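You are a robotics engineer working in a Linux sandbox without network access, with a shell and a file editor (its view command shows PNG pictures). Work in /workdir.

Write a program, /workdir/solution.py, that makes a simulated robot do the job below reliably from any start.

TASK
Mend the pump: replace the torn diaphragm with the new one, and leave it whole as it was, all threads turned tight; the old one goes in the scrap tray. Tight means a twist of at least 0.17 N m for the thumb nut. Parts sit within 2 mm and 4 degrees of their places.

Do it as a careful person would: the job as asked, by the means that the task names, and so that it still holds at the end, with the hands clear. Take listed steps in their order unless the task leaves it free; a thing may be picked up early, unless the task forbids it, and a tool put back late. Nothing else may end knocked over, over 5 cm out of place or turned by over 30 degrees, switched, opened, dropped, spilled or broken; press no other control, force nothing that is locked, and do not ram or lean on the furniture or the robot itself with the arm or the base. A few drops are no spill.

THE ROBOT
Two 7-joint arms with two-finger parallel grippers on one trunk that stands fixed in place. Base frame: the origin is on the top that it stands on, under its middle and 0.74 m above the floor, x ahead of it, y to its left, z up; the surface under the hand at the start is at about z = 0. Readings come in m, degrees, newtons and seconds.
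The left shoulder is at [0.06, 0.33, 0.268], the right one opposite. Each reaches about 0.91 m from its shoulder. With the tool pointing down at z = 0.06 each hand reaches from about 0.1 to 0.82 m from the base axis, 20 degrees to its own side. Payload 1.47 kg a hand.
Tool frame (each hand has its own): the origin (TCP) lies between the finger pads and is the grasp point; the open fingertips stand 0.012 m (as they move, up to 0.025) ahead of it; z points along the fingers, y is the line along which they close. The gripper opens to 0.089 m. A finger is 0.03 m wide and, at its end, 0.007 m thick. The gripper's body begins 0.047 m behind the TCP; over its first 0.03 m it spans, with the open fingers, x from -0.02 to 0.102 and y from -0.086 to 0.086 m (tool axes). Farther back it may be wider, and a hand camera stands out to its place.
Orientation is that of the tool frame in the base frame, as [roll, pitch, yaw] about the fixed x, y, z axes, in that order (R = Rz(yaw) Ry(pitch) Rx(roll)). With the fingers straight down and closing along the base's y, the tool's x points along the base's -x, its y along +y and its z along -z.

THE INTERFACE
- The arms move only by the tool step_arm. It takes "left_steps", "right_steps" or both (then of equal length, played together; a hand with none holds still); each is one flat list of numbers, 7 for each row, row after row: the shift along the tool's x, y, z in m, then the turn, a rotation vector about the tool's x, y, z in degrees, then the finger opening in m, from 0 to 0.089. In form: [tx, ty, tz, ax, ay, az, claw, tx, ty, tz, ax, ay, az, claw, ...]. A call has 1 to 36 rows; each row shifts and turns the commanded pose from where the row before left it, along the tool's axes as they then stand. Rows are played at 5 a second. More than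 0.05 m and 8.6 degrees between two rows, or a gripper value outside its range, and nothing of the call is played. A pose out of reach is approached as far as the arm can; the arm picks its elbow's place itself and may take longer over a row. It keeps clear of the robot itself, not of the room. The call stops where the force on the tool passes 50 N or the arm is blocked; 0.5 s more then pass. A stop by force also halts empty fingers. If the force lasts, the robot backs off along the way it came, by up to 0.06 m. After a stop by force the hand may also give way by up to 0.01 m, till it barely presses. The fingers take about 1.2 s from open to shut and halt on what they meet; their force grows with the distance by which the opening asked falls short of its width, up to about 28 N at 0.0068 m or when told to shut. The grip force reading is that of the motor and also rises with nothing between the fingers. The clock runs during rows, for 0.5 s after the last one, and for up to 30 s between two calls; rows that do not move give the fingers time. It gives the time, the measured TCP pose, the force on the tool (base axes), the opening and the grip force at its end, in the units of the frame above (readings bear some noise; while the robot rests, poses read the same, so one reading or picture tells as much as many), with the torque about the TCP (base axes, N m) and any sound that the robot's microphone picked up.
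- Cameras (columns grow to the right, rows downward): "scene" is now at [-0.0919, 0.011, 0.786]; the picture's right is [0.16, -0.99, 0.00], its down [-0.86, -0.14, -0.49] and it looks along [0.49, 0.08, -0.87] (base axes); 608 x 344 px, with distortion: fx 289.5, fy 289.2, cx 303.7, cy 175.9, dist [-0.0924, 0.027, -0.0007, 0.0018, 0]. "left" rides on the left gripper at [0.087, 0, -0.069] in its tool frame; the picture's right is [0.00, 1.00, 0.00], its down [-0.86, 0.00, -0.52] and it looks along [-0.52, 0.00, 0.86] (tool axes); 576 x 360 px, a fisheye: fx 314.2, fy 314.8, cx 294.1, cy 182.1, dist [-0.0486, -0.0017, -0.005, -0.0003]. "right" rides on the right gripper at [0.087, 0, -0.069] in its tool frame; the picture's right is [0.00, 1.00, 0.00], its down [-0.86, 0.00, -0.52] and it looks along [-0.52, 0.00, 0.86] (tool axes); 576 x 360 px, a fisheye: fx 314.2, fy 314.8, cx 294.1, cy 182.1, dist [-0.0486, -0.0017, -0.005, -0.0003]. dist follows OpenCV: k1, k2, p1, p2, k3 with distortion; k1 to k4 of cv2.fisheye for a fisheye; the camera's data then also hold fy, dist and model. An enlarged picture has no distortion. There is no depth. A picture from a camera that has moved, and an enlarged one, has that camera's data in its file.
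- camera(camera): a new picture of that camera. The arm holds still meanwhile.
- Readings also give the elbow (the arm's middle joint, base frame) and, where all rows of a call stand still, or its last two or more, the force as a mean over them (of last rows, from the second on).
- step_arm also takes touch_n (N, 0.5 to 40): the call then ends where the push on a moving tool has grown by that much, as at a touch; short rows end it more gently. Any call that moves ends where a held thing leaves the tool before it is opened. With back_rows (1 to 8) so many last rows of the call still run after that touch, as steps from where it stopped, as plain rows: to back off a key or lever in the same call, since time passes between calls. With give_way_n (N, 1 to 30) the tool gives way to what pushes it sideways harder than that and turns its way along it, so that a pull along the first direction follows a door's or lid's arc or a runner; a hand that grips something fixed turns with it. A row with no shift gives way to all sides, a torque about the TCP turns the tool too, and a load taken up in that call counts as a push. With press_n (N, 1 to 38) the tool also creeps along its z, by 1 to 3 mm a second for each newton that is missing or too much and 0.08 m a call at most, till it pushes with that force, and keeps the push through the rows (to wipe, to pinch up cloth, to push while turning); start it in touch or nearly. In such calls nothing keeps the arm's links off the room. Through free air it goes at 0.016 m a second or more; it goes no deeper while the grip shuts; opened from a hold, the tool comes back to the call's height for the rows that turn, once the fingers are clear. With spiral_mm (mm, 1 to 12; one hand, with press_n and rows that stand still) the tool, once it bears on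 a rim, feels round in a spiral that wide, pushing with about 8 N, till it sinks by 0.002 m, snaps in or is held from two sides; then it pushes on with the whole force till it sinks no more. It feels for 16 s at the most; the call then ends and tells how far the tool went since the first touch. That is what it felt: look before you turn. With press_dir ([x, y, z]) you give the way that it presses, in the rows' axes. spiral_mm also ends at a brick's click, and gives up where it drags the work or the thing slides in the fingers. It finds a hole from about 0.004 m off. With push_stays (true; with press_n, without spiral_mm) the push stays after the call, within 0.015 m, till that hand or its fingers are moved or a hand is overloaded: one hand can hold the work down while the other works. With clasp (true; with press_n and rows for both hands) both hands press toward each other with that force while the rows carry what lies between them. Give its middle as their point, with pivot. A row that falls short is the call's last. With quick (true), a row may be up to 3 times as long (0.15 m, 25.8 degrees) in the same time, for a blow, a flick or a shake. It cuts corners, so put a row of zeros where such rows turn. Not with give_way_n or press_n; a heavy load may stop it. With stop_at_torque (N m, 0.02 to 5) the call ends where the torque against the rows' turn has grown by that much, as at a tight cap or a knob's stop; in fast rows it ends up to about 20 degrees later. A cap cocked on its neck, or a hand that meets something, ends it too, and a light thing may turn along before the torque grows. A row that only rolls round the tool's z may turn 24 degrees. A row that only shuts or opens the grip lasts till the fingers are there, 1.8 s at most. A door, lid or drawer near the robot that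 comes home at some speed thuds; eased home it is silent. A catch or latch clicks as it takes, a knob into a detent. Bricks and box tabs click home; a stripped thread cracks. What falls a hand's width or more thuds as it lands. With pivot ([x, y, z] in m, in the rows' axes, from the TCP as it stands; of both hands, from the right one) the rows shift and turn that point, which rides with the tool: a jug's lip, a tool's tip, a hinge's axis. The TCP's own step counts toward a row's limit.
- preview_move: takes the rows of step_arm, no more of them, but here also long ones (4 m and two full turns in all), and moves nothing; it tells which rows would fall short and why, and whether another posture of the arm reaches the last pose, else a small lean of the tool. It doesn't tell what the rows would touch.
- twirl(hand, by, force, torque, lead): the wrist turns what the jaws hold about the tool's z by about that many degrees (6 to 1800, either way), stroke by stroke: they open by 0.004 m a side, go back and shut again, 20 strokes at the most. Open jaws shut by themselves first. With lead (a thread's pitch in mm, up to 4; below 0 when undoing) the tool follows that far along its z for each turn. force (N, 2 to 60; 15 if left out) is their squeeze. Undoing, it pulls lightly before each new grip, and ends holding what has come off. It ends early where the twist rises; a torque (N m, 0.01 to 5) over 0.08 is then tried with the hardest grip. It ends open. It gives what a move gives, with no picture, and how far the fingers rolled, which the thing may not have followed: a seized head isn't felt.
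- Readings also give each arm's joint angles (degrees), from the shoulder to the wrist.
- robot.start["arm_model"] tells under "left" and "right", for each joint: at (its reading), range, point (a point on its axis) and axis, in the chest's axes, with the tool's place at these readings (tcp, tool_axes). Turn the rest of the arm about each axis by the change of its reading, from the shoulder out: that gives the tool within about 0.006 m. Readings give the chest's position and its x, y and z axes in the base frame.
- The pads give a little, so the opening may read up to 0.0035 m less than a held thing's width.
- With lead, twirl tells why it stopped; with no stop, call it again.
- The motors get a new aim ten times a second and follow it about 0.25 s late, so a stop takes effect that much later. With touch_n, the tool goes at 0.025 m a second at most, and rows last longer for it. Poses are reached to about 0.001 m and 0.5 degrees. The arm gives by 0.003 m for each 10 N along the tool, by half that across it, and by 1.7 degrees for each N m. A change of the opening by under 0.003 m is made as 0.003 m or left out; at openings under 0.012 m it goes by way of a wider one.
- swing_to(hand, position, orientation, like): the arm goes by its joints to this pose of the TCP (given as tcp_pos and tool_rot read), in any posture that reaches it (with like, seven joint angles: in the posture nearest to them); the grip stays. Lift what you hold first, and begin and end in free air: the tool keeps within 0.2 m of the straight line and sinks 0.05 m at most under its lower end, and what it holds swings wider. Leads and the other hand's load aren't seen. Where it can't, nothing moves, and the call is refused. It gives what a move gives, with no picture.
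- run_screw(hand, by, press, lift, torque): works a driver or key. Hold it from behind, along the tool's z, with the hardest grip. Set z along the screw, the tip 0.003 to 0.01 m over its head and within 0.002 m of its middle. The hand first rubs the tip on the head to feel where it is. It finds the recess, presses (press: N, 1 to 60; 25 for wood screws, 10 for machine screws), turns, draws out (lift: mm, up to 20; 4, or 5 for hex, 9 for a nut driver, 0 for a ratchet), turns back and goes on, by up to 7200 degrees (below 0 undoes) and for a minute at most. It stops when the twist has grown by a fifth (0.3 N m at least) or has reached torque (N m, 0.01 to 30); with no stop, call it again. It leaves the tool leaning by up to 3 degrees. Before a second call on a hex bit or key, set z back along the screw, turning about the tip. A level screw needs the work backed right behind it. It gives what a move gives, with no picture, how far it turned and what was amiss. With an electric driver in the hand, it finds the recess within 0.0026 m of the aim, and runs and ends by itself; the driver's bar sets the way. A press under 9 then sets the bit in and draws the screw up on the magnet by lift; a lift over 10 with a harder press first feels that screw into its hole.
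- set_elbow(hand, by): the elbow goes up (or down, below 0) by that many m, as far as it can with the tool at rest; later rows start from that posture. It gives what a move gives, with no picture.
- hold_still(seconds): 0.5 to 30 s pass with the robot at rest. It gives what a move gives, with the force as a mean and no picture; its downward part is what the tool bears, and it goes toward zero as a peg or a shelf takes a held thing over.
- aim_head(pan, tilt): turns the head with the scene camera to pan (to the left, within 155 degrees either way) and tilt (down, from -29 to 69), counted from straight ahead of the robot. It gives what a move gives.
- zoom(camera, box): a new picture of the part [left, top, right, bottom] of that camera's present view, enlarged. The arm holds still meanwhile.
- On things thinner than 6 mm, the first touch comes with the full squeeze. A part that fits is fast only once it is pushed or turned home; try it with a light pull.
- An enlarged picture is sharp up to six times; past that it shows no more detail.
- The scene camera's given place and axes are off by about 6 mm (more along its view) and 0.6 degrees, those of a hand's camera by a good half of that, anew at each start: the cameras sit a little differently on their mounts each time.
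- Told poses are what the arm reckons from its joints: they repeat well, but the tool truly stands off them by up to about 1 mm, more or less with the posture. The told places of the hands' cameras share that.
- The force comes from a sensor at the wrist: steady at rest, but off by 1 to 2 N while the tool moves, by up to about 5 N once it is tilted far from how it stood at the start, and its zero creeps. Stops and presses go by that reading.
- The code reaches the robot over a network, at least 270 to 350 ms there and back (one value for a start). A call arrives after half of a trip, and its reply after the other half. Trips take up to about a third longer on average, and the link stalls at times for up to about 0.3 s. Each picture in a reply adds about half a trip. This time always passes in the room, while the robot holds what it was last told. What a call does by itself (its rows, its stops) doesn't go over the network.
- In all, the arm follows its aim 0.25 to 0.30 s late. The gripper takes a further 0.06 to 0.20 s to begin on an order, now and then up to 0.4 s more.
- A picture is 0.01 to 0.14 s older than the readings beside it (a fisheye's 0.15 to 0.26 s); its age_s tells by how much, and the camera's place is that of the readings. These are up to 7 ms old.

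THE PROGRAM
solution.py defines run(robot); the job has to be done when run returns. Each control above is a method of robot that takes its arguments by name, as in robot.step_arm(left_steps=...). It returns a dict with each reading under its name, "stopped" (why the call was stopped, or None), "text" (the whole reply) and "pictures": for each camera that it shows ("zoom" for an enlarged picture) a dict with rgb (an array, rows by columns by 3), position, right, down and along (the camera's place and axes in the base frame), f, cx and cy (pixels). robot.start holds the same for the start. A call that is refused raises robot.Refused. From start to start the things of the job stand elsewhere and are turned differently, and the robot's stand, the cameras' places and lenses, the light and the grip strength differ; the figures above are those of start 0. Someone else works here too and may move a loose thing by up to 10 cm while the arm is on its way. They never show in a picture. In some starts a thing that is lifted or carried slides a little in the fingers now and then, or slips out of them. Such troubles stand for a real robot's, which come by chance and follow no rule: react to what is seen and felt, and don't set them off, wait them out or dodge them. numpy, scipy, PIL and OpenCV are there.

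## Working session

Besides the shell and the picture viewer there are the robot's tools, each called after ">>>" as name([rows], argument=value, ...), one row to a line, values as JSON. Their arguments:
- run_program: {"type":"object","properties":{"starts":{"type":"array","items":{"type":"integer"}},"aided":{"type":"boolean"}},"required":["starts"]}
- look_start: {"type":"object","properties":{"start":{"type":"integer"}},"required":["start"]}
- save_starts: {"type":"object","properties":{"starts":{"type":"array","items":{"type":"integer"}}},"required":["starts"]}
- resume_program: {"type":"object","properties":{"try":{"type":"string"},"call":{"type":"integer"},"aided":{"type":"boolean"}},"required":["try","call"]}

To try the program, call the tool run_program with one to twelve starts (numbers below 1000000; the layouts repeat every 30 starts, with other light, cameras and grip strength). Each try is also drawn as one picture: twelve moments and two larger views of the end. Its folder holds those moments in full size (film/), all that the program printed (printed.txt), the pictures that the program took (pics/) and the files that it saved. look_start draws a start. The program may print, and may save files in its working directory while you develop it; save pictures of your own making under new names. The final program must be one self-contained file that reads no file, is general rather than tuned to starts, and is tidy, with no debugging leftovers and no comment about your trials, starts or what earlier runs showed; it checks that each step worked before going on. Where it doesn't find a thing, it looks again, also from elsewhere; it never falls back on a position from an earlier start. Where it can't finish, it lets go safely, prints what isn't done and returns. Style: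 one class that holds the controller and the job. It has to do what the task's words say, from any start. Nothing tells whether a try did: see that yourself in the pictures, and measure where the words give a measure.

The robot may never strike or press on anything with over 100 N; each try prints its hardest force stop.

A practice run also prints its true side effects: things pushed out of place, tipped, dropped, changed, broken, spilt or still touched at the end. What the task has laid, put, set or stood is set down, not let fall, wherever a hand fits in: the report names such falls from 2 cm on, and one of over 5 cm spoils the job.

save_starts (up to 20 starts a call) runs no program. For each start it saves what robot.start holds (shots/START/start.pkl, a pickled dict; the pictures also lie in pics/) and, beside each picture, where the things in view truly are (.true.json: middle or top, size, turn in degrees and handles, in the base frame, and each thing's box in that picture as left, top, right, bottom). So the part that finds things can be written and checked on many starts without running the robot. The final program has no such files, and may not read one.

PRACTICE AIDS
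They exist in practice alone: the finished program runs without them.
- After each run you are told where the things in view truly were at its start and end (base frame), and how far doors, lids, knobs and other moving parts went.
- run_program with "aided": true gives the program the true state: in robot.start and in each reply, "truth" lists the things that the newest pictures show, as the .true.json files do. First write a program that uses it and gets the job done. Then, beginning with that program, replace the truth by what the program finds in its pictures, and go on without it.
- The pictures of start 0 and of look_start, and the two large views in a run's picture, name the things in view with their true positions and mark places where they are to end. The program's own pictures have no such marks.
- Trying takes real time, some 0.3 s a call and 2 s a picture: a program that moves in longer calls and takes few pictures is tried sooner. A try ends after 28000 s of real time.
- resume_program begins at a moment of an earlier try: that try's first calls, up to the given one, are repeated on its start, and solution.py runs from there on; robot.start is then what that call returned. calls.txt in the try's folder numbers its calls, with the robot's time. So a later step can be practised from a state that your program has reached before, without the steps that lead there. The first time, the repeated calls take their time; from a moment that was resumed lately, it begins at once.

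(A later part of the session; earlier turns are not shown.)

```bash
        count = int(max(norm(shift) / pace, (abs(turn) + norm(tilt)) / turn_pace)) + 1
        poses = [frame(start[:3, 3] + share * shift, leans[0] + share * tilt)
                 @ pointing_down((0, 0, 0), yaw_of(start) + share * turn)
                 for share in np.linspace(0, 1, count + 1)]
        return [inv(before) @ after for before, after in zip(poses, poses[1:])]

    def move(self, goal, pace=0.03, **options):
        return self.play(self.steps_to(goal, pace), **options)

    def lift(self, height, pace=0.02, **options):
        return self.move(raised(self.tool(), height), pace, **options)

    def roll(self, angle, advance=0.0, **options):
        count = int(abs(angle) / 24) + 1
        return self.play([frame((0, 0, advance / count), (0, 0, angle / count))] * count, **options)

    def jaws(self, opening):
        self.opening[self.hand] = opening
        self.play([frame()])

    def reaches(self, goal):
        steps = self.steps_to(goal, 0.04, 20)
        return "short" not in self.robot.preview_move(**self.flat(steps))["text"]

    def travel(self, goal):
        """Goes up, over and down to a pose. Returns whether it got there."""
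        start = self.tool()
        level = max(TRAVEL_Z, start[2, 3], goal[2, 3])
        over = raised(goal, level - goal[2, 3])
        if level - start[2, 3] > 5 * MM and self.lift(level - start[2, 3]):
            return False
        if self.move(over, 0.03 if self.held else 0.04):
            return False
        if level - goal[2, 3] > 2 * MM and self.move(goal):
            return False
        return norm(self.tool()[:3, 3] - goal[:3, 3]) < 5 * MM

    def rest(self):
        place = REST * (1, SIDE[self.hand], 1)
        if norm(self.tool()[:3, 3] - place) > 0.02:
            self.travel(pointing_down(place, -110 * SIDE[self.hand]))

    def use(self, hand):
        if hand != self.hand:
            self.rest()
            self.hand = hand
        self.pump.pose = self.pump_for.get(hand, self.pump.pose)

    def ease(self, hand, places):
        """How far places in plan lie inside the ring in which a hand works well on the bench."""
        distance = norm(np.asarray(places)[..., :2] - SHOULDER * (1, SIDE[hand]), axis=-1)
        return np.minimum(distance - 0.21, 0.72 - distance)

    def use_hand_for(self, *things):
        """Keeps the present hand if it reaches the things well, else takes the better one."""
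        ease = {hand: self.ease(hand, [thing.pose[:3, 3] for thing in things]).min() for hand in SIDE}
        if ease[self.hand] < 0.03:
            self.use(max(ease, key=ease.get))

    # ------------------------------------------------------------------ pictures

    @staticmethod
    def told_pose(picture):
        pose = np.eye(4)
        pose[:3] = np.stack([picture[key] for key in ("right", "down", "along", "position")], axis=1)
        return pose

    def look(self, middle, radius, camera=None):
        """An enlarged picture of a ball of that radius, with the maps that finding needs."""
        camera = camera or self.hand
        if camera == "scene":
            lens = self.robot.camera(camera=camera)["pictures"][camera]
            pose = self.scene_shift @ self.told_pose(lens)
        else:
            self.call("hold_still", seconds=0.5)
            lens = self.robot.start["pictures"][camera]
            pose = self.tool() @ self.mount[camera]
        ray = apply(inv(pose), np.array([middle]))[0]
        size = np.array(lens["rgb"].shape[1::-1])
        centre = lens["f"] * np.arctan2(ray[:2], ray[2]) + (lens["cx"], lens["cy"])
        half = np.clip(lens["f"] * np.arctan(radius / norm(ray)), 30, size[1] / 2)
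        centre = np.clip(centre, half, size - half)
        box = [int(value) for value in (*(centre - half), *(centre + half))]
        picture = self.robot.zoom(camera=camera, box=box)["pictures"]["zoom"]
        view = Record(camera=camera, pose=pose, tool=self.tool(), gap=float(self.read("finger_gap")),
                      rgb=picture["rgb"].astype(np.float32), f=picture["f"],
                      centre=np.array([picture["cx"], picture["cy"]]))
        self.prepare(view)
        return view

    def prepare(self, view):
        """Marks what the gripper hides and sorts the colours, relative to the bench's own."""
        view.hidden = np.zeros(view.rgb.shape[:2], np.float32)
        if view.camera != "scene":
            for solid in self.gripper(view.gap)[:-1]:
                corners = solid.middle + solid.half * list(product((-1, 1), repeat=3))
                self.cover(view, view.hidden, apply(view.tool, corners))
        red, green, blue = np.log(cv2.GaussianBlur(view.rgb, (0, 0), 1) + 4).transpose(2, 0, 1)
        tones = np.dstack([red - green, blue - green, green])
        if view.camera not in self.bench_colour:
            usual = np.median(tones[::4, ::4], axis=(0, 1))
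            self.bench_colour[view.camera] = np.median(tones[norm((tones - usual)[..., :2], axis=2) < 0.2], axis=0)
        warm, cool, light = (tones - self.bench_colour[view.camera]).transpose(2, 0, 1)
        grey = ramp(cool, 0.04, 0.16) * ramp(warm, -0.6, -0.45)
        colours = dict(bench=ramp(abs(warm), 0.2, 0.12) * ramp(abs(cool), 0.26, 0.16) * ramp(light, -1.1, -0.8),
                       red=ramp(warm, 0.28, 0.45) * ramp(cool, -0.5, -0.3),
                       brass=ramp(cool, -0.25, -0.5),
                       blue=ramp(warm, -0.4, -0.6),
                       slate=ramp(cool, 0.25, 0.42) * ramp(light, -0.1, -0.4),
                       dark=grey * ramp(light, -0.3, -0.6),
                       pale=grey * ramp(light, -0.8, -0.5))
        view.colours = {name: (share * (1 - view.hidden)).astype(np.float32) for name, share in colours.items()}

    @staticmethod
    def project(view, points):
        return view.f * points[..., :2] / np.maximum(points[..., 2:], 0.01) + view.centre

    def cover(self, view, mask, points):
        pixels = self.project(view, apply(inv(view.pose), points))
        cv2.fillConvexPoly(mask, cv2.convexHull(pixels.round().astype(np.int32)), 1)

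    @staticmethod
    def sample(image, pixels, outside=0):
        flat = pixels.reshape(-1, *pixels.shape[-2:]).astype(np.float32)
        values = cv2.remap(image, flat, None, cv2.INTER_LINEAR, borderValue=outside)
        return values.reshape(pixels.shape[:-1] + image.shape[2:])

    def contrast(self, view, pixels, normals, blur):
        """The step in colour across the given directions at these pixels, in grey levels."""
        smooth = cv2.GaussianBlur(view.rgb, (0, 0), blur)
        slopes = [self.sample(cv2.Sobel(smooth, -1, 1 - axis, axis), pixels) * normals[..., axis, None]
                  for axis in (0, 1)]
        return norm(slopes[0] + slopes[1], axis=-1) * blur / 4

    def visible_edges(self, view, thing, seen):
        """The edge points in sight of a thing at a pose in the camera's frame, and their normals."""
        rays = inv(seen)[:3, 3] - thing.edges
        distances = np.arange(0.7 * MM, 1.5 * thing.height + 0.02, 1.5 * MM)
        along = thing.edges[:, None] + rays[:, None] / norm(rays, axis=1)[:, None, None] * distances[:, None]
        clear = (solid_at(thing.solids, along, -0.05 * MM) < 0).all(1)
        points = apply(seen, thing.edges)
        pixels = self.project(view, points)
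        in_tool = apply(inv(view.tool) @ view.pose, points)
        between_fingers = (abs(in_tool[:, 1]) < view.gap / 2) & (view.camera != "scene")
        covered = self.sample(view.hidden, pixels, outside=2)
        clear &= (covered < 0.5) | ((covered < 1.01) & between_fingers)
        tangents = self.project(view, apply(seen, thing.edges + 0.1 * MM * thing.tangents)) - pixels
        normals = tangents[:, ::-1] * (1, -1) / (norm(tangents, axis=1)[:, None] + 1e-9)
        return thing.edges[clear], normals[clear]

    def snap(self, view, thing, poses, tolerance):
        """Of many poses close together, the one whose edges lie best on the picture's."""
        seen = inv(view.pose) @ poses
        usual = seen[len(seen) // 2]
        edges, normals = self.visible_edges(view, thing, usual)
        if len(edges) < 10:
            return poses[len(poses) // 2]
        blur = np.clip(tolerance * view.f / usual[2, 3], 1, 8)
        step = self.contrast(view, self.project(view, apply(seen, edges)), normals, blur)
        return poses[(step / (step + 20)).mean(1).argmax()]

    def match(self, view, thing, seen, reach):
        """Looks across each edge of the thing for the picture's edge, up to reach away."""
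        edges, normals = self.visible_edges(view, thing, seen)
        if len(edges) < 10:
            return None
        points = apply(seen, edges)
        scale = view.f / points[:, 2]
        offsets = np.linspace(-1, 1, 41) * np.maximum(reach * scale, 2)[:, None]
        pixels = self.project(view, points)[:, None] + offsets[..., None] * normals[:, None]
        step = self.contrast(view, pixels, normals[:, None], 1.2)
        best = (step * np.exp(-np.linspace(-0.6, 0.6, 41) ** 2)).argmax(1)
        rows = np.arange(len(edges))
        weight = step[rows, best] / (step[rows, best] + 12) * (best % 40 > 0)
        return Record(edges=edges, normals=normals, pixels=pixels[rows, best], weight=weight, scale=scale)

    def fit(self, views, thing, seen_at, spread, first=None):
        """Adjusts numbers until the thing's edges lie on those of the pictures.

        seen_at(numbers, view) is the thing's pose in that camera's frame, spread how far each
        number may well be from zero. Returns the numbers and the share of edges that agree.
        """
        spread = np.array(spread, float)
        numbers = np.zeros(len(spread))

        def errors(trial):
            return np.concatenate([
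                ((self.project(view, apply(seen_at(trial * spread, view), m.edges)) - m.pixels) * m.normals).sum(1)
                / m.scale for view, m in zip(views, matches)]) / MM

        for reach in (2.5, 1.8, 1.2, 0.8):
            poses = first or [seen_at(numbers * spread, view) for view in views]
            matches = [self.match(view, thing, seen, reach * MM) for view, seen in zip(views, poses)]
            if None in matches:
                return numbers * spread, 0.0
            strength = np.concatenate([m.weight for m in matches])
            blur = np.concatenate([np.maximum(0.3, 0.8 / m.scale / MM) for m in matches])
            for width in (8, 4, 2, 1) if first else (reach / 2, reach / 3):
                error = errors(numbers)
                slopes = np.array([errors(numbers + 0.01 * unit) - error for unit in np.eye(len(spread))]) / 0.01
                weighted = slopes * strength / (1 + (error / width) ** 2)
                numbers -= np.linalg.solve(weighted @ slopes.T + np.eye(len(spread)), weighted @ error + numbers)
            first = None
        return numbers * spread, float(np.mean(strength * np.exp(-0.5 * (errors(numbers) / blur) ** 2)))

    def settle(self, view, thing, pose, spread):
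        """Fits a pose to one picture; spread holds three shifts and three turns in its own frame."""
        numbers, agreement = self.fit(
            [view], thing, lambda x, v: inv(v.pose) @ pose @ frame(x[:3], x[3:]), spread)
        return pose @ frame(numbers[:3], numbers[3:]), agreement

    @staticmethod
    def skin(thing):
        """Points on a thing's top, grouped by colour, and a ring of points just outside it."""
        step = thing.radius / 12
        plan = np.array(list(product(span(thing.radius * 1.4, step), repeat=2)))
        height, index = top_of(thing, np.eye(4), plan)
        colours = np.array([solid.colour for solid in thing.solids] + [None])[index]
        groups = {colour: np.c_[plan, height][colours == colour] for colour in sorted(set(colours) - {None})}
        main = max(groups, key=lambda colour: len(groups[colour]))
        inside = (index >= 0).astype(np.uint8).reshape(int(np.sqrt(len(plan))), -1)
        distance = cv2.distanceTransform(1 - inside, cv2.DIST_L2, 3).ravel()
        ring = np.c_[plan, np.full(len(plan), np.median(groups[main][:, 2]))][(distance > 1.5) & (distance < 3.5)]
        patches = [(colour, points, 1 / len(groups)) for colour, points in groups.items()] + [(main, ring, -0.5)]
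        return [(colour, points[::len(points) // 40 + 1], weight) for colour, points, weight in patches]

    def likeness(self, view, skin, poses):
        """How well the picture's colours suit a thing at each of these poses, up to 1."""
        seen = inv(view.pose) @ poses
        return sum(weight * self.sample(view.colours[colour], self.project(view, apply(seen, points))).mean(-1)
                   for colour, points, weight in skin)

    def candidates(self, view, thing, near, radius):
        """The best fits of a thing standing within radius of a place: (pose, likeness, agreement)."""
        skin = self.skin(thing)
        step = max(min(thing.radius / 8, 8 * MM), radius / 70)
        plan = np.array(list(product(span(radius, step), repeat=2))) + near[:2]
        floor = self.on_bench(self.relief(thing, clutter=False), plan)
        poses = np.array([[upright((0, 0, 0), yaw)] * len(plan) for yaw in np.arange(0, thing.period or 1, 7.5)])
        poses[..., :3, 3] = np.c_[plan, floor]
        scores = np.concatenate([self.likeness(view, skin, layer) for layer in poses])
        poses = poses.reshape(-1, 4, 4)
        turns = span(6, 2) if thing.period else [0]
        nearby = np.array([upright((x, y, 0), yaw) for x, y, yaw in product(span(step, step / 4),
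                                                                           span(step, step / 4), turns)])
        found = []
        while len(found) < 3 and scores.max() > 0.25:
            rough = poses[scores.argmax()]
            scores[norm(poses[:, :2, 3] - rough[:2, 3], axis=1) < thing.radius * 0.7] = 0
            pose = self.snap(view, thing, rough @ nearby, step / 6)
            pose, agreement = self.settle(view, thing, pose, (5 * MM, 5 * MM, 0, 0, 0, 5 if thing.period else 0))
            found.append((pose, float(self.likeness(view, skin, pose)), agreement))
        return found

    def find(self, view, thing, near, radius):
        """Updates a thing's pose from a picture. Returns whether it was seen."""
        found = [(likeness + agreement, pose) for pose, likeness, agreement
                 in self.candidates(view, thing, near, radius) if likeness > 0.35 and agreement > 0.25]
        found = [(score, pose) for score, pose in found
                 if not any(other is not thing and other in self.nuts and thing in self.nuts
                            and norm(other.pose[:3, 3] - pose[:3, 3]) < 0.015 for other in self.things)]
        if not found:
            return False
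        pose = max(found, key=lambda entry: entry[0])[1]
        if thing.period == 180 and thing.pose is not None and abs(wrap(yaw_of(pose) - yaw_of(thing.pose))) > 90:
            pose = pose @ frame(turn=(0, 0, 180))
        thing.pose = pose
        return True

    # ------------------------------------------------------------------ room on the bench

    @staticmethod
    def on_bench(grid, plan):
        cells = np.clip(np.rint((plan - BENCH[0, 0]) / CELL).astype(int), 0, np.array(grid.shape[::-1]) - 1)
        return grid[cells[..., 1], cells[..., 0]]

    def relief(self, without, clutter=True):
        """The height of everything on the bench but one thing."""
        heights = self.clutter * clutter
        for thing in self.things:
            if thing is not without and thing is not self.held and thing.pose is not None:
                near = norm(BENCH - thing.pose[:2, 3], axis=2) < thing.radius + 2 * CELL
                heights[near] = np.maximum(heights[near], top_of(thing, thing.pose, BENCH[near], CELL / 3)[0])
        return heights

    def map_clutter(self, view):
        """Takes whatever is neither bare bench nor a known thing as an obstacle; big ones as tall."""
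        bare = view.colours["bench"].copy()
        for thing in (self.whole_pump, self.tray, self.new):
            around = thing.edges[:, None] + 6 * MM * np.array(list(product((-1, 1), (-1, 1), (0,))))
            self.cover(view, bare, apply(thing.pose, around.reshape(-1, 3)))
        ground = np.dstack([BENCH, np.zeros(BENCH.shape[:2])])
        taken = self.sample(bare, self.project(view, apply(inv(view.pose), ground))) < 0.5
        taken = cv2.morphologyEx(taken.astype(np.uint8), cv2.MORPH_OPEN, np.ones((3, 3), np.uint8))
        big = cv2.morphologyEx(cv2.morphologyEx(taken, cv2.MORPH_CLOSE, np.ones((5, 5), np.uint8)),
                               cv2.MORPH_OPEN, np.ones((25, 25), np.uint8))
        self.clutter = np.where(big, 0.3, 0.05 * taken)

    @staticmethod
    def distance_to(obstacles):
        return cv2.distanceTransform((~obstacles).astype(np.uint8), cv2.DIST_L2, 5) * CELL

    def room(self, thing, relief, places, headings, height):
        """The least gap beside the open gripper with its TCP at a height, by heading and place."""
        gaps = np.full((len(headings), len(places)), np.inf)
        for solid in self.gripper(thing.opening):
            free = self.distance_to(relief > height - solid.middle[2] - solid.half[2] - MM)
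            probes = np.array(list(product(*[np.linspace(-half, half, int(half / 0.006) + 2)
                                             for half in solid.half[:2]], [0]))) + solid.middle
            for row, heading in zip(gaps, headings):
                turned = apply(pointing_down((0, 0, 0), heading), probes)[:, :2]
                np.minimum(row, self.on_bench(free, places[:, None] + turned).min(1), out=row)
        return gaps

    def awkwardness(self, headings):
        """A cost for headings that wind the wrist far or swing the camera away from the robot."""
        wind = abs(wrap(headings - yaw_of(self.tool()) + self.wind()))
        return 0.1 * ramp(wind, 30, 120) + 2 * ramp(wind, 120, 165) + 0.4 * ramp(abs(wrap(headings)), 90, 0)

    def roomy_grips(self, thing, pose):
        """The tool poses that hold a thing standing at a pose, the roomiest first."""
        headings = yaw_of(pose) + np.array([-90, 90]) if thing.period else np.arange(0, 360, 15)
        position = pose[:3, 3] + (0, 0, thing.grip_z)
        gaps = self.room(thing, self.relief(thing), position[None, :2], headings, position[2])[:, 0]
        cost = self.awkwardness(headings) + ramp(gaps, 0.02, 0) + (gaps < CELL)
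        return [pointing_down(position, heading) for heading in headings[np.argsort(cost)]]

    def free_place(self, thing):
        """A pose on bare bench near the pump for the held thing, with room to take it up again."""
        relief = self.relief(thing)
        places = np.array(list(product(span(0.3, 0.012), repeat=2))) + self.pump.pose[:2, 3]
        around = self.on_bench(self.distance_to(relief > 0), places) - thing.radius
        ease = self.ease(self.hand, places)
        possible = (around > 0.005) & (ease > 0)
        if not possible.any():
            raise RuntimeError(f"there is no room for the {thing.name}")
        places, around, ease = places[possible], around[possible], ease[possible]
        headings = np.arange(0, 360, 30)
        gaps = self.room(thing, relief, places, headings, thing.grip_z)
        cost = (self.awkwardness(headings)[:, None] + 3 * ramp(gaps, 0.025, 0) + ramp(around, 0.04, 0)
                + ramp(ease, 0.06, 0) + 2 * norm(places - self.pump.pose[:2, 3], axis=1))
        heading, place = np.unravel_index(cost.argmin(), cost.shape)
        return self.standing((*places[place], 0), headings[heading])

    # ------------------------------------------------------------------ getting to know the bench

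    def scan_bench(self):
        """Finds the pump, the tray and the new diaphragm with the scene camera."""
        wanted = [self.whole_pump, self.tray, self.new]
        for pan, tilt in ((0, 60), (30, 58), (-30, 58), (0, 45)):
            self.call("aim_head", pan=pan, tilt=tilt)
            middle = np.array([0.25, 0.3 * np.sin(np.radians(pan)), 0])
            view = self.look(middle, 0.33, "scene")
            for thing in wanted:
                if thing.pose is None:
                    self.find(view, thing, middle, 0.3)
            if all(thing.pose is not None for thing in wanted):
                return view
        missing = [thing.name for thing in wanted if thing.pose is None]
        raise RuntimeError("could not find the " + " and the ".join(missing))

    def survey(self):
        """Views the pump from all round, to get its pose and the hand camera's true mounting."""
        pump, hand = self.whole_pump, self.hand
        for start in (135, 115):
            views, poses = [], []
            for wind, height in zip(start - np.array([0, 85, 170, 255]), (0.2, 0.15, 0.2, 0.15)):
                above = pump.pose[:3, 3] + (0, 0, height)
                if views:
                    self.roll(self.wind() - wind)
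                self.travel(pointing_down(above, yaw_of(self.tool()) + wind - self.wind()))
                view = self.look(pump.pose[:3, 3] + (0, 0, 0.05), 0.1 if views else 0.16)
                found = self.candidates(view, pump, pump.pose[:3, 3], 0.03)
                if found:
                    views.append(view)
                    poses.append(found[0][0])
            if len(views) < 3:
                continue
            guess = upright(np.mean([pose[:3, 3] for pose in poses], axis=0), yaw_of(poses[0]))
            numbers, agreement = self.fit(
                views, pump, lambda x, v: inv(v.pose @ frame(x[:3], x[3:6])) @ guess @ upright((*x[6:8], 0), x[8]),
                [4 * MM] * 3 + [0.3] * 3 + [0.02, 0.02, 5], [inv(v.pose) @ pose for v, pose in zip(views, poses)])
            if agreement > 0.25:
                self.mount[hand] = self.mount[hand] @ frame(numbers[:3], numbers[3:6])
                pump.pose = self.pump_for[hand] = guess @ upright((*numbers[6:8], 0), numbers[8])
                return
        raise RuntimeError("could not measure the pump")

    def get_bearings(self):
        for hand in SIDE:
            self.hand = hand
            self.rest()
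        view = self.scan_bench()
        rough = self.whole_pump.pose
        places = [thing.pose[:3, 3] for thing in (self.whole_pump, self.tray, self.new)]
        for hand in sorted(SIDE, key=lambda hand: self.ease(hand, places).min()):
            self.use(hand)
            self.survey()
        self.use(self.hand)
        self.scene_shift = frame(self.pump.pose[:3, 3] - rough[:3, 3])
        view.pose = self.scene_shift @ view.pose
        for thing in (self.tray, self.new):
            thing.pose = self.scene_shift @ thing.pose
        for thing in (self.old, self.plate, self.head, *self.nuts):
            thing.pose = self.seat_of(thing)
        self.map_clutter(view)

    def search(self, thing):
        """Looks for a thing that is not where it was, from one viewpoint after another."""
        near = thing.pose[:3, 3] * (1, 1, 0)
        for radius in (0.14, 0.3):
            self.rest()
            if self.find(self.look(near, radius, "scene"), thing, near, radius):
                return
            for heading in (180, -90 * SIDE[self.hand]):
                above = pointing_down((*np.clip(near[:2], (0.2, -0.2), (0.32, 0.2)), 0.25), heading)
                if self.travel(above) and self.find(self.look(near, radius), thing, near, radius):
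                    return
        raise RuntimeError(f"could not find the {thing.name}")

    # ------------------------------------------------------------------ taking and putting

    def standing(self, position, heading):
        """The held thing's upright pose at a position when the tool has that heading."""
        return upright(position, heading - yaw_of(inv(self.in_hand)))

    def grasp(self, thing):
        """Shuts the jaws. Returns whether they hold something of the thing's width."""
        self.jaws(0.0)
        return abs(self.read("finger_gap") - thing.width + MM) < 3 * MM

    def let_go(self, thing):
        if self.held:
            thing.pose = self.tool() @ self.in_hand
        self.held = None
        self.jaws(thing.opening)

    def still_held(self):
        """Checks the grip; a thing that has left it is to be looked for near the hand."""
        if self.held and self.read("finger_gap") < self.held.width - 5 * MM:
            print(f"The {self.held.name} has left the fingers.")
            thing = self.held
            self.let_go(thing)
            thing.lost = True
        return self.held is not None

    def take_hold(self, thing, pose):
        """Measures how the thing, gripped where it stands, lies in the hand."""
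        view = self.look(pose[:3, 3] + (0, 0, thing.height / 2), thing.radius + 0.012)
        yaw = yaw_of(view.tool) + wrap(yaw_of(pose) - yaw_of(view.tool) - 90, 180) * 0
        nearby = np.array([pose @ frame((x, y, 0)) for x, y in product(span(3 * MM, MM / 2), repeat=2)])
        pose, agreement = self.settle(view, thing, self.snap(view, thing, nearby, MM / 2),
                                      (3 * MM, 3 * MM, 0, 0, 0, 2 if thing.period else 0))
        self.held, self.in_hand, self.agreement = thing, inv(view.tool) @ pose, agreement

    def check_hold(self):
        """Looks whether the held thing has slid between the pads, and if so measures it anew."""
        thing = self.held
        view = self.look((self.tool() @ self.in_hand)[:3, 3] + (0, 0, thing.height / 2), thing.radius + 0.012)
        if not self.still_held():
            return False
        expected = view.tool @ self.in_hand
        pose, agreement = self.settle(view, thing, expected, (MM, MM, 0, 0, 0, 0))
        if norm(pose[:3, 3] - expected[:3, 3]) < 0.4 * MM and agreement > 0.75 * self.agreement:
            return True
        pads = frame((0, 0, 0.015))

        def slid(x, z, pitch):
            return view.tool @ pads @ frame((x, 0, z), (0, pitch, 0)) @ inv(pads) @ self.in_hand

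        slides = list(product(span(8 * MM, MM), span(10 * MM, MM), span(20, 4)))
        poses = np.array([slid(*slide) for slide in slides])
        rough = slides[int(norm(poses - self.snap(view, thing, poses, 0.6 * MM), axis=(1, 2)).argmin())]
        numbers, self.agreement = self.fit([view], thing, lambda x, v: inv(v.pose) @ slid(*(rough + x)),
                                           (3 * MM, 3 * MM, 6))
        self.in_hand = inv(view.tool) @ slid(*(rough + numbers))
        print(f"The {thing.name} has slid in the fingers.")
        return True

    def seat_heading(self):
        """The heading at which the fingers pass between the studs, with the wrist least wound."""
        headings = yaw_of(self.pump.pose) + np.array([-90, 90])
        return headings[self.awkwardness(headings).argmin()]

    def reach_down(self, grip):
        """Lowers the open hand round a thing. Returns whether nothing was in the way."""
        self.move(raised(grip, self.tool()[2, 3] - grip[2, 3]))
        if self.move(grip, 4 * MM, touch_n=5):
            self.lift(0.03)
            return False
        return True

    def take_from_pump(self, thing):
        pose = upright(self.seat_of(thing)[:3, 3], yaw_of(thing.pose))
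        grip = pointing_down(pose[:3, 3] + (0, 0, thing.grip_z), self.seat_heading())
        self.opening[self.hand] = thing.opening
        if not (self.travel(raised(grip, thing.height + 0.005)) and self.reach_down(grip) and self.grasp(thing)):
            return False
        self.take_hold(thing, pose)
        return not self.lift(TRAVEL_Z - grip[2, 3], 0.008, touch_n=10)

    def take_from_bench(self, thing):
        self.opening[self.hand] = thing.opening
        grip = next(filter(self.reaches, self.roomy_grips(thing, thing.pose)[:6]), None)
        if grip is None:
            self.use("left" if self.hand == "right" else "right")
            return False
        rise = max(HOVER_TIPS - thing.pose[2, 3], thing.height + 0.012) + self.fingertip(thing.opening) - thing.grip_z
        if not self.travel(raised(grip, rise)):
            return False
        place = thing.pose[:3, 3]
        if not self.find(self.look(place + (0, 0, thing.height / 2), thing.radius + 0.025), thing, place, 0.02):
            thing.lost = True
            return False
        heading = yaw_of(grip)
        if thing.period:
            heading += wrap(yaw_of(thing.pose) + 90 - heading, 180)
        if norm(thing.pose[:3, 3] - place) > 0.012 or abs(heading - yaw_of(grip)) > 15:
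            return False
        if not (self.reach_down(pointing_down(thing.pose[:3, 3] + (0, 0, thing.grip_z), heading)) and self.grasp(thing)):
            return False
        self.take_hold(thing, thing.pose)
        return True

    def take(self, thing, *other_stops):
        """Gets a thing into the hand, from wherever it is now."""
        for _ in range(2 * TRIES):
            if getattr(thing, "lost", False):
                self.search(thing)
                thing.lost = False
            self.use_hand_for(thing, self.pump, *other_stops)
            if not self.on_seat(thing):
                taken = self.take_from_bench(thing)
            elif thing in self.nuts:
                taken = self.unscrew(thing)
            else:
                taken = self.take_from_pump(thing)
            if taken and self.still_held():
                return
            self.still_held()
            self.let_go(thing)
        raise RuntimeError(f"could not take the {thing.name}")

    def carry_over(self, pose, height):
        """Brings the held thing to a height over a pose and checks it. Returns whether it is there."""
        for _ in range(3):
            arrived = self.travel(raised(pose, height) @ inv(self.in_hand))
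            if not self.still_held():
                return False
            if arrived:
                if not self.check_hold():
                    return False
                self.move(raised(pose, height) @ inv(self.in_hand))
                return self.still_held()
        return False

    def height_over(self, pose):
        return (self.tool() @ self.in_hand)[2, 3] - pose[2, 3]

    def lower_onto(self, pose, stages=()):
        """Lowers the held thing till it touches. Returns how far over the pose that was.

        Each stage is a height over the pose and the pace down to it; the last bit is slow.
        """
        for height, pace in (*stages, (4 * MM, 4 * MM), (-5 * MM, MM)):
            drop = self.height_over(pose) - height
            if drop > 0 and self.lift(-drop, pace, touch_n=4):
                break
        return self.height_over(pose)

    def set_down(self, pose, stages=()):
        """Lowers the held thing onto a pose and lets go there. Returns whether it stands there."""
        start = self.tool()
        height = self.lower_onto(pose, stages)
        if not self.still_held():
            return False
        if abs(height + 1 * MM) > 2.5 * MM:
            self.lift(start[2, 3] - self.tool()[2, 3], 0.008)
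            return False
        thing = self.held
        self.let_go(thing)
        thing.pose = pose
        return True

    def seen_at(self, thing, tolerance):
        """Backs off from a thing just put down and looks whether it stands where it was put."""
        pose = thing.pose
        self.lift(max(0.04, TRAVEL_Z - self.tool()[2, 3]))
        view = self.look(pose[:3, 3] + (0, 0, thing.height / 2), thing.radius + 0.02)
        nearby = np.array([pose @ frame((x, y, 0)) for x, y in product(span(4 * MM, MM), repeat=2)])
        seen, agreement = self.settle(view, thing, self.snap(view, thing, nearby, 0.6 * MM),
                                      (3 * MM, 3 * MM, 0, 0, 0, 3 if thing.period else 0))
        there = agreement > 0.2 and norm(seen[:3, 3] - pose[:3, 3]) < tolerance
        thing.lost = not there
        return there

    def put_on_bench(self, thing):
        pose = self.free_place(thing)
        if not self.carry_over(pose, HOVER_TIPS):
            return False
        if self.set_down(pose):
            return True
        self.clutter[norm(BENCH - pose[:2, 3], axis=2) < 0.02] = 0.05
        return False

    def put_in_tray(self, thing):
        middle = self.tray.pose[:3, 3] + (0, 0, 4 * MM)
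        pose = self.standing(middle, yaw_of(self.roomy_grips(thing, upright(middle))[0]))
        if not self.carry_over(pose, HOVER_TIPS):
            return False
        if not self.find(self.look(middle, 0.09), self.tray, middle, 0.03):
            self.search(self.tray)
            return False
        if norm(self.tray.pose[:2, 3] - middle[:2]) > 0.01:
            return False
        return self.set_down(pose) and self.seen_at(thing, 5 * MM)

    def put_in_pump(self, thing):
        pose = self.seat_of(thing)
        if not thing.period:
            pose = self.standing(pose[:3, 3], self.seat_heading())
        tips = STUD_TOP - pose[2, 3]
        if not self.carry_over(pose, tips + 0.014):
            return False
        stages = [(tips + 3 * MM, 4 * MM), (tips - 6 * MM, 1.2 * MM)] if thing.period else []
        return self.set_down(pose, stages) and self.seen_at(thing, 1.5 * MM)

    def bring(self, thing, put, *other_stops):
        for _ in range(TRIES):
            if self.held is None:
                self.take(thing, *other_stops)
            if put(thing):
                return
        raise RuntimeError(f"could not put the {thing.name} in its place")

    # ------------------------------------------------------------------ the thumb nuts

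    def straddle(self, nut, height, wind):
        """Puts the open jaws round a nut at a height over its seat, with the wrist wound ready."""
        position = self.seat_of(nut)[:3, 3] + (0, 0, height + nut.grip_z)
        self.opening[self.hand] = nut.opening
        if norm(self.tool()[:3, 3] - position) > 0.01:
            if not self.travel(pointing_down((*position[:2], TRAVEL_Z), yaw_of(self.tool()))):
                return False
        self.roll(self.wind() - wind)
        return self.reach_down(pointing_down(position, yaw_of(self.tool())))

    def holds_fast(self):
        """Whether the gripped nut resists a light pull; a free one is left a little higher."""
        before = self.tool()
        if not self.lift(4 * MM, MM, touch_n=4):
            return False
        self.move(before)
        return True

    def swing_back(self, nut, wind):
        self.jaws(nut.width + 0.009)
        self.roll(self.wind() - wind)

    def unscrew(self, nut):
        """Turns a nut off its stud. Returns whether it is in the hand."""
        if not self.straddle(nut, nut.pose[2, 3] - self.seat_of(nut)[2, 3], -STROKE / 2):
            return False
        for _ in range(2 * THREAD_TURNS):
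            if not self.grasp(nut):
                return False
            self.roll(-STROKE, -THREAD_PITCH * STROKE / 360)
            nut.pose = upright((*self.seat_of(nut)[:2, 3], self.tool()[2, 3] - nut.grip_z))
            risen = nut.pose[2, 3] - self.seat_of(nut)[2, 3]
            if risen > (THREAD_TURNS - 0.5) * THREAD_PITCH and not self.holds_fast():
                self.take_hold(nut, upright((*nut.pose[:2, 3], self.tool()[2, 3] - nut.grip_z)))
                return not self.lift(TRAVEL_Z - self.tool()[2, 3], 0.008, touch_n=10)
            self.swing_back(nut, -STROKE / 2)
        return False

    def start_thread(self, nut):
        """Sets the held nut on its stud and turns it till the thread has it."""
        seat = self.seat_of(nut)
        tip = STUD_TOP - seat[2, 3]
        if not self.travel(pointing_down((*seat[:2, 3], TRAVEL_Z), yaw_of(self.tool()))):
            return self.still_held() and False
        self.roll(self.wind() - STROKE / 2)
        pose = self.standing(seat[:3, 3], yaw_of(self.tool()))
        if not self.carry_over(pose, tip + 0.022):
            return False
        self.lower_onto(raised(pose, THREAD_TURNS * THREAD_PITCH + 3 * MM), [(7 * MM, 4 * MM)])
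        if not self.still_held():
            return False
        step = self.in_hand @ frame(turn=(0, 0, -8)) @ inv(self.in_hand)
        self.play([step] * 36, press_n=4)
        height = self.height_over(seat)
        if not self.still_held():
            return False
        if height > tip - 2 * MM or not self.holds_fast():
            self.lift(TRAVEL_Z - self.tool()[2, 3], 0.008)
            return False
        self.let_go(nut)
        nut.pose = raised(seat, height)
        return True

    def twist(self):
        """The size of the torque about the tool's axis."""
        return float(self.read("wrist_torque") @ self.tool()[:3, 2])

    def run_down(self, nut):
        """Turns a started nut down until it bears on the head."""
        seat = self.seat_of(nut)
        if not self.straddle(nut, nut.pose[2, 3] - seat[2, 3], STROKE / 2):
            raise RuntimeError(f"could not reach the {nut.name}")
        for _ in range(2 * THREAD_TURNS):
            if not self.grasp(nut):
                break
            left = self.tool()[2, 3] - nut.grip_z - seat[2, 3]
            advance = np.clip(left + MM, 0, THREAD_PITCH * STROKE / 360)
            if self.roll(STROKE, advance, stop_at_torque=0.14) and self.tighten(nut):
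                nut.pose = seat
                return
            self.swing_back(nut, STROKE / 2)
        raise RuntimeError(f"the {nut.name} did not come tight")

    def tighten(self, nut):
        """Grips a nut afresh and turns it slowly to the twist. Returns whether it bore that."""
        self.swing_back(nut, 0)
        if not self.grasp(nut):
            return False
        self.call("hold_still", seconds=0.5)
        zero, twist = self.twist(), 0.0
        for _ in range(8):
            self.play([frame(turn=(0, 0, 2))] * 5, stop_at_torque=max(TWIST_AIMED - twist, 0.1))
            twist = zero - self.twist()
            if twist > TWIST_AIMED:
                break
        self.jaws(nut.opening)
        if twist > TWIST_NEEDED + 0.03:
            print(f"The {nut.name} bears a twist of {twist:.2f} N m.")
        return twist > TWIST_NEEDED + 0.03

    def screw_on(self, nut):
        self.bring(nut, self.start_thread)
        self.run_down(nut)

    def check_tight(self, nut):
        if not (self.straddle(nut, 0, 0) and self.tighten(nut)):
            self.run_down(nut)

    # ------------------------------------------------------------------ the job

    def give_up(self):
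        """Puts down what is in the hand, if it can, and gets the hands clear."""
        try:
            if self.still_held():
                self.put_on_bench(self.held)
        except (RuntimeError, self.robot.Refused) as trouble:
            print("Could not put the part down:", trouble)
        if self.still_held():
            self.lift(-self.tool()[2, 3], 4 * MM, touch_n=4)
        self.held = None
        self.jaws(min(float(self.read("finger_gap")) + 0.016, 0.089))

    def run(self):
        steps = [("find the parts", self.get_bearings, ())]
        steps += [(f"take off the {part.name}", self.bring, (part, self.put_on_bench))
                  for part in (*self.nuts, self.head, self.plate)]
        steps += [("lay the torn diaphragm in the tray", self.bring, (self.old, self.put_in_tray, self.tray))]
        steps += [(f"fit the {part.name}", self.bring, (part, self.put_in_pump))
                  for part in (self.new, self.plate, self.head)]
        steps += [(f"screw on the {nut.name}", self.screw_on, (nut,)) for nut in self.nuts]
        steps += [(f"check the {self.nuts[0].name}", self.check_tight, (self.nuts[0],))]
        for number, (_, action, arguments) in enumerate(steps):
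            try:
                action(*arguments)
            except (RuntimeError, self.robot.Refused) as trouble:
                print(f"Stopped: {trouble}. Not done:", "; ".join(step[0] for step in steps[number:]))
                self.give_up()
                break
        else:
            print("The pump is mended.")
        self.rest()


def run(robot):
    PumpMender(robot).run()
E
cat > off.py <<'E'
"""offline helpers"""
import pickle,json,glob,time,numpy as np,cv2
from main import *
np.set_printoptions(precision=4,suppress=True,linewidth=220)
class Fake:
    class Refused(Exception): pass
    def __init__(s,n): s.start=pickle.load(open(f'shots/{n%30}/start.pkl','rb'))
def mender(n=0): return PumpMender(Fake(n))
def mkview(m,pic,cam,pose=None,tool=None,gap=0.088):
    v=Record(camera=cam,pose=pose if pose is not None else m.told_pose(pic),tool=tool if tool is not None else np.eye(4),gap=gap,rgb=pic['rgb'].astype(np.float32),f=pic['f'],centre=np.array([pic['cx'],pic['cy']]))
    m.prepare(v); return v
def overlay(m,v,things,sc=1,mask=True):
    im=v.rgb[...,::-1].astype(np.uint8).copy()
    if sc!=1: im=cv2.resize(im,None,fx=sc,fy=sc,interpolation=cv2.INTER_CUBIC)
    if mask:
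        c,_=cv2.findContours(cv2.resize(v.hidden,im.shape[1::-1]).astype(np.uint8),cv2.RETR_LIST,cv2.CHAIN_APPROX_SIMPLE); cv2.drawContours(im,c,-1,(255,0,255),1)
    for k,(t,pose) in enumerate(things):
        seen=inv(v.pose)@pose; e,n=m.visible_edges(v,t,seen)
        if len(e)==0: continue
        for x,y in ((m.project(v,apply(seen,e))+.5)*sc-.5).round().astype(int): cv2.rectangle(im,(x,y),(x+(sc>1),y+(sc>1)),[(0,255,0),(255,255,0),(0,0,255)][k%3],-1)
    return im
def sheet(ims,cols,path,sc=1):
    H=max(i.shape[0] for i in ims);W=max(i.shape[1] for i in ims); out=np.zeros((H*((len(ims)-1)//cols+1),W*cols,3),np.uint8)
    for k,i in enumerate(ims): out[k//cols*H:k//cols*H+i.shape[0],k%cols*W:k%cols*W+i.shape[1]]=i
    if sc!=1: out=cv2.resize(out,None,fx=sc,fy=sc,interpolation=cv2.INTER_AREA)
    cv2.imwrite(path,out)
E
cat > o1.py <<'E'
from off import *
ims=[]
for s in range(30):
    m=mender(s); p=dict(m.robot.start['pictures']['scene'])
    K=np.array([[p['f'],0,p['cx']],[0,p['fy'],p['cy']],[0,0,1]]); K2=np.array([[500,0,300],[0,500,130],[0,0,1.]])
    a,b=cv2.initUndistortRectifyMap(K,np.array(p['dist']),None,K2,(608,346),cv2.CV_32FC1)
    p.update(rgb=cv2.remap(p['rgb'],a,b,cv2.INTER_CUBIC),f=500,cx=300,cy=130)
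    v=mkview(m,p,'scene')
    T={t['name']:t for t in json.load(open(f'shots/{s}/pics/000_scene.true.json'))['things'] if 'centre' in t}
    out=[];L=[]
    for th,n in((m.whole_pump,'pump head'),(m.tray,'scrap tray'),(m.new,'new diaphragm')):
        t0=time.time(); c=m.candidates(v,th,np.array([.25,0,0]),0.3)
        out.append('%s %.1fs '%(n[:4],time.time()-t0)+' '.join('[%.0f y%.0f %.2f %.2f]'%(norm(p[:2,3]-T[n]['centre'][:2])*1e3,yaw_of(p),l,a) for p,l,a in c))
        if c: L.append((th,c[0][0]))
    print(s,' | '.join(out))
    if s<6: ims.append(overlay(m,v,L))
sheet(ims,3,'pics/a.png')
E
python3 o1.py
```

```text
0 pump 7.2s [5 y-0 0.69 0.68] [209 y-89 0.39 0.28] [88 y66 0.21 0.24] | scra 0.6s [8 y71 0.95 0.47] [59 y77 0.50 0.28] [36 y10 0.57 0.26] | new  0.1s [3 y0 0.88 0.69] [14 y0 0.20 0.34] [14 y0 0.30 0.30]
1 pump 6.9s [1 y0 0.68 0.66] [306 y-13 0.40 0.28] [103 y66 0.33 0.26] | scra 0.5s [4 y90 0.83 0.47] [37 y32 0.61 0.24] [32 y36 0.56 0.28] | new  0.1s [3 y0 0.87 0.67] [19 y0 0.28 0.31] [14 y0 0.34 0.32]
2 pump 6.6s [10 y-0 0.66 0.65] [282 y-9 0.47 0.24] [98 y99 0.24 0.28] | scra 0.6s [9 y22 0.98 0.48] [71 y61 0.30 0.24] [41 y86 0.55 0.29] | new  0.1s [11 y0 0.82 0.68] [33 y0 0.30 0.29] [17 y0 0.30 0.33]
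3 pump 6.8s [11 y0 0.60 0.67] [210 y-90 0.36 0.31] [121 y53 0.32 0.26] | scra 0.6s [10 y90 0.88 0.47] [26 y30 0.61 0.24] [52 y118 0.40 0.25] | new  0.2s [11 y0 0.81 0.69] [17 y0 0.38 0.22] [6 y0 0.28 0.31]
4 pump 6.6s [8 y-0 0.66 0.65] [305 y-14 0.44 0.25] [88 y90 0.20 0.35] | scra 0.6s [7 y74 0.95 0.53] [30 y31 0.62 0.27] [59 y106 0.26 0.28] | new  0.1s [7 y0 0.77 0.68] [9 y0 0.28 0.34] [18 y0 0.33 0.31]
5 pump 6.4s [6 y-0 0.62 0.63] [257 y-15 0.44 0.25] [99 y94 0.29 0.28] | scra 0.5s [4 y168 0.97 0.46] [53 y22 0.49 0.26] [34 y170 0.58 0.31] | new  0.1s [6 y0 0.76 0.71] [21 y0 0.20 0.37] [15 y0 0.23 0.34]
6 pump 6.7s [20 y1 0.65 0.65] [256 y-21 0.42 0.26] [92 y58 0.33 0.27] | scra 0.6s [21 y89 0.88 0.46] [33 y10 0.54 0.26] [79 y133 0.35 0.28] | new  0.2s [19 y0 0.85 0.71] [10 y0 0.34 0.30] [16 y0 0.26 0.33]
7 pump 6.9s [8 y1 0.65 0.68] [315 y-3 0.46 0.26] [130 y129 0.32 0.27] | scra 0.6s [7 y92 0.79 0.42] [37 y31 0.58 0.26] [59 y135 0.42 0.28] | new  0.1s [8 y0 0.86 0.70] [12 y0 0.25 0.35] [19 y0 0.29 0.35]
8 pump 6.9s [16 y0 0.64 0.65] [239 y-4 0.46 0.25] [109 y58 0.33 0.25] | scra 0.6s [16 y89 0.87 0.40] [53 y31 0.60 0.26] [58 y150 0.54 0.27] | new  0.1s [17 y0 0.70 0.66] [4 y0 0.32 0.27] [18 y0 0.20 0.34]
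9 pump 6.6s [12 y1 0.71 0.63] [104 y66 0.37 0.25] [342 y-8 0.34 0.27] | scra 0.6s [13 y91 0.80 0.44] [65 y131 0.40 0.29] [65 y129 0.25 0.26] | new  0.2s [12 y0 0.85 0.66] [22 y0 0.30 0.29] [23 y0 0.25 0.29]
10 pump 6.8s [15 y1 0.66 0.57] [312 y-11 0.40 0.27] [112 y53 0.35 0.23] | scra 0.6s [16 y89 0.80 0.43] [41 y129 0.55 0.27] [51 y9 0.60 0.22] | new  0.1s [16 y0 0.78 0.63] [14 y0 0.73 0.59] [25 y0 0.31 0.26]
11 pump 6.4s [9 y-0 0.70 0.68] [124 y74 0.26 0.28] [202 y-81 0.34 0.23] | scra 0.5s [8 y91 0.81 0.47] [46 y36 0.61 0.24] [33 y35 0.55 0.28] | new  0.1s [8 y0 0.85 0.68] [23 y0 0.31 0.29] [8 y0 0.29 0.27]
12 pump 6.0s [6 y0 0.72 0.66] [292 y-12 0.43 0.24] [101 y58 0.35 0.26] | scra 0.5s [7 y90 0.93 0.43] [34 y39 0.59 0.26] [26 y30 0.59 0.28] | new  0.1s [7 y0 0.90 0.71] [20 y0 0.33 0.29] [17 y0 0.30 0.35]
13 pump 6.1s [4 y-0 0.63 0.63] [104 y59 0.35 0.23] [232 y-2 0.35 0.41] | scra 0.6s [1 y89 0.83 0.43] [57 y141 0.44 0.25] [58 y0 0.49 0.21] | new  0.1s [5 y0 0.78 0.61] [9 y0 0.43 0.24] [11 y0 0.22 0.26]
14 pump 6.7s [6 y0 0.70 0.64] [331 y-0 0.46 0.25] [179 y171 0.25 0.26] | scra 0.6s [7 y21 0.98 0.47] [35 y23 0.58 0.33] [33 y-4 0.57 0.29] | new  0.1s [6 y0 0.77 0.65] [16 y0 0.33 0.27] [22 y0 0.26 0.33]
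15 pump 6.2s [15 y-0 0.66 0.63] [312 y-10 0.42 0.26] [129 y88 0.33 0.35] | scra 0.5s [23 y91 0.97 0.44] [19 y143 0.64 0.30] [67 y16 0.53 0.27] | new  0.1s [15 y0 0.86 0.69] [15 y0 0.35 0.33] [36 y0 0.34 0.30]
16 pump 5.7s [11 y1 0.65 0.64] [258 y-94 0.35 0.24] [118 y129 0.31 0.25] | scra 0.5s [10 y90 0.78 0.47] [54 y142 0.59 0.24] [47 y38 0.56 0.23] | new  0.1s [9 y0 0.69 0.61] [2 y0 0.51 0.31] [14 y0 0.22 0.30]
17 pump 5.7s [10 y1 0.70 0.65] [303 y-11 0.44 0.24] [80 y93 0.29 0.32] | scra 0.5s [10 y15 0.97 0.47] [53 y91 0.68 0.30] [68 y58 0.38 0.29] | new  0.1s [7 y0 0.88 0.73] [17 y0 0.22 0.34] [10 y0 0.25 0.35]
18 pump 6.1s [6 y-0 0.68 0.64] [154 y-169 0.44 0.25] [235 y-10 0.39 0.23] | scra 0.5s [5 y59 0.93 0.44] [38 y101 0.54 0.25] [41 y107 0.51 0.25] | new  0.1s [8 y0 0.82 0.62] [18 y0 0.34 0.29] [12 y0 0.23 0.33]
19 pump 6.0s [13 y0 0.66 0.63] [254 y-13 0.43 0.22] [100 y66 0.34 0.24] | scra 0.5s [14 y89 0.92 0.44] [55 y132 0.44 0.27] [58 y174 0.45 0.28] | new  0.1s [12 y0 0.81 0.70] [20 y0 0.28 0.31] [26 y0 0.25 0.34]
20 pump 5.9s [5 y0 0.75 0.56] [300 y-3 0.37 0.23] [140 y16 0.35 0.25] | scra 0.5s [7 y124 0.97 0.41] [50 y-5 0.59 0.21] [40 y170 0.59 0.23] | new  0.1s [8 y0 0.86 0.65] [35 y0 0.25 0.31] [8 y0 0.84 0.65]
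21 pump 5.8s [4 y0 0.69 0.68] [286 y-9 0.47 0.25] [131 y-73 0.34 0.32] | scra 0.5s [6 y122 0.91 0.52] [34 y2 0.66 0.25] [49 y176 0.54 0.26] | new  0.1s [4 y0 0.86 0.67] [17 y0 0.33 0.37] [26 y0 0.29 0.28]
22 pump 5.8s [11 y0 0.67 0.68] [303 y-5 0.47 0.27] [88 y64 0.27 0.24] | scra 0.5s [11 y89 0.87 0.48] [27 y11 0.61 0.24] [61 y62 0.36 0.23] | new  0.1s [13 y0 0.86 0.67] [5 y0 0.28 0.30] [10 y0 0.36 0.29]
23 pump 5.8s [8 y-0 0.73 0.63] [310 y-17 0.40 0.27] [165 y-83 0.31 0.30] | scra 0.5s [11 y-5 0.97 0.43] [51 y126 0.36 0.25] [32 y41 0.59 0.22] | new  0.1s [7 y0 0.86 0.70] [17 y0 0.25 0.37] [23 y0 0.27 0.31]
24 pump 5.7s [11 y1 0.64 0.63] [159 y163 0.45 0.27] [258 y-15 0.41 0.25] | scra 0.5s [9 y74 0.87 0.37] [43 y114 0.49 0.25] [65 y98 0.27 0.25] | new  0.1s [9 y0 0.70 0.64] [7 y0 0.21 0.36] [16 y0 0.32 0.29]
25 pump 5.5s [4 y0 0.65 0.66] [316 y-12 0.42 0.28] [108 y66 0.38 0.25] | scra 0.5s [6 y90 0.76 0.44] [42 y142 0.59 0.23] [43 y32 0.55 0.22] | new  0.1s [4 y0 0.74 0.67] [17 y0 0.33 0.32] [28 y0 0.26 0.33]
26 pump 5.6s [21 y0 0.67 0.53] [114 y-72 0.36 0.26] [216 y-90 0.35 0.26] | scra 0.5s [21 y6 0.95 0.47] [64 y45 0.64 0.23] [24 y11 0.52 0.34] | new  0.1s [22 y0 0.83 0.68] [18 y0 0.24 0.33] [13 y0 0.27 0.30]
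27 pump 5.5s [5 y0 0.66 0.65] [114 y66 0.38 0.22] [257 y-4 0.35 0.38] | scra 0.5s [7 y90 0.80 0.45] [42 y32 0.60 0.21] [38 y26 0.62 0.25] | new  0.1s [5 y0 0.88 0.69] [18 y0 0.24 0.36] [20 y0 0.25 0.32]
28 pump 5.6s [10 y0 0.67 0.65] [113 y53 0.36 0.26] [278 y-11 0.30 0.28] | scra 0.5s [12 y89 0.86 0.44] [63 y128 0.37 0.27] [56 y37 0.55 0.26] | new  0.1s [11 y0 0.70 0.63] [23 y0 0.27 0.30] [36 y0 0.29 0.31]
29 pump 5.5s [8 y0 0.63 0.66] [291 y-1 0.36 0.26] [103 y64 0.31 0.26] | scra 0.5s [7 y90 0.83 0.46] [46 y24 0.50 0.25] [52 y104 0.47 0.28] | new  0.1s [9 y0 0.83 0.71] [8 y0 0.26 0.31] [17 y0 0.29 0.33]
```

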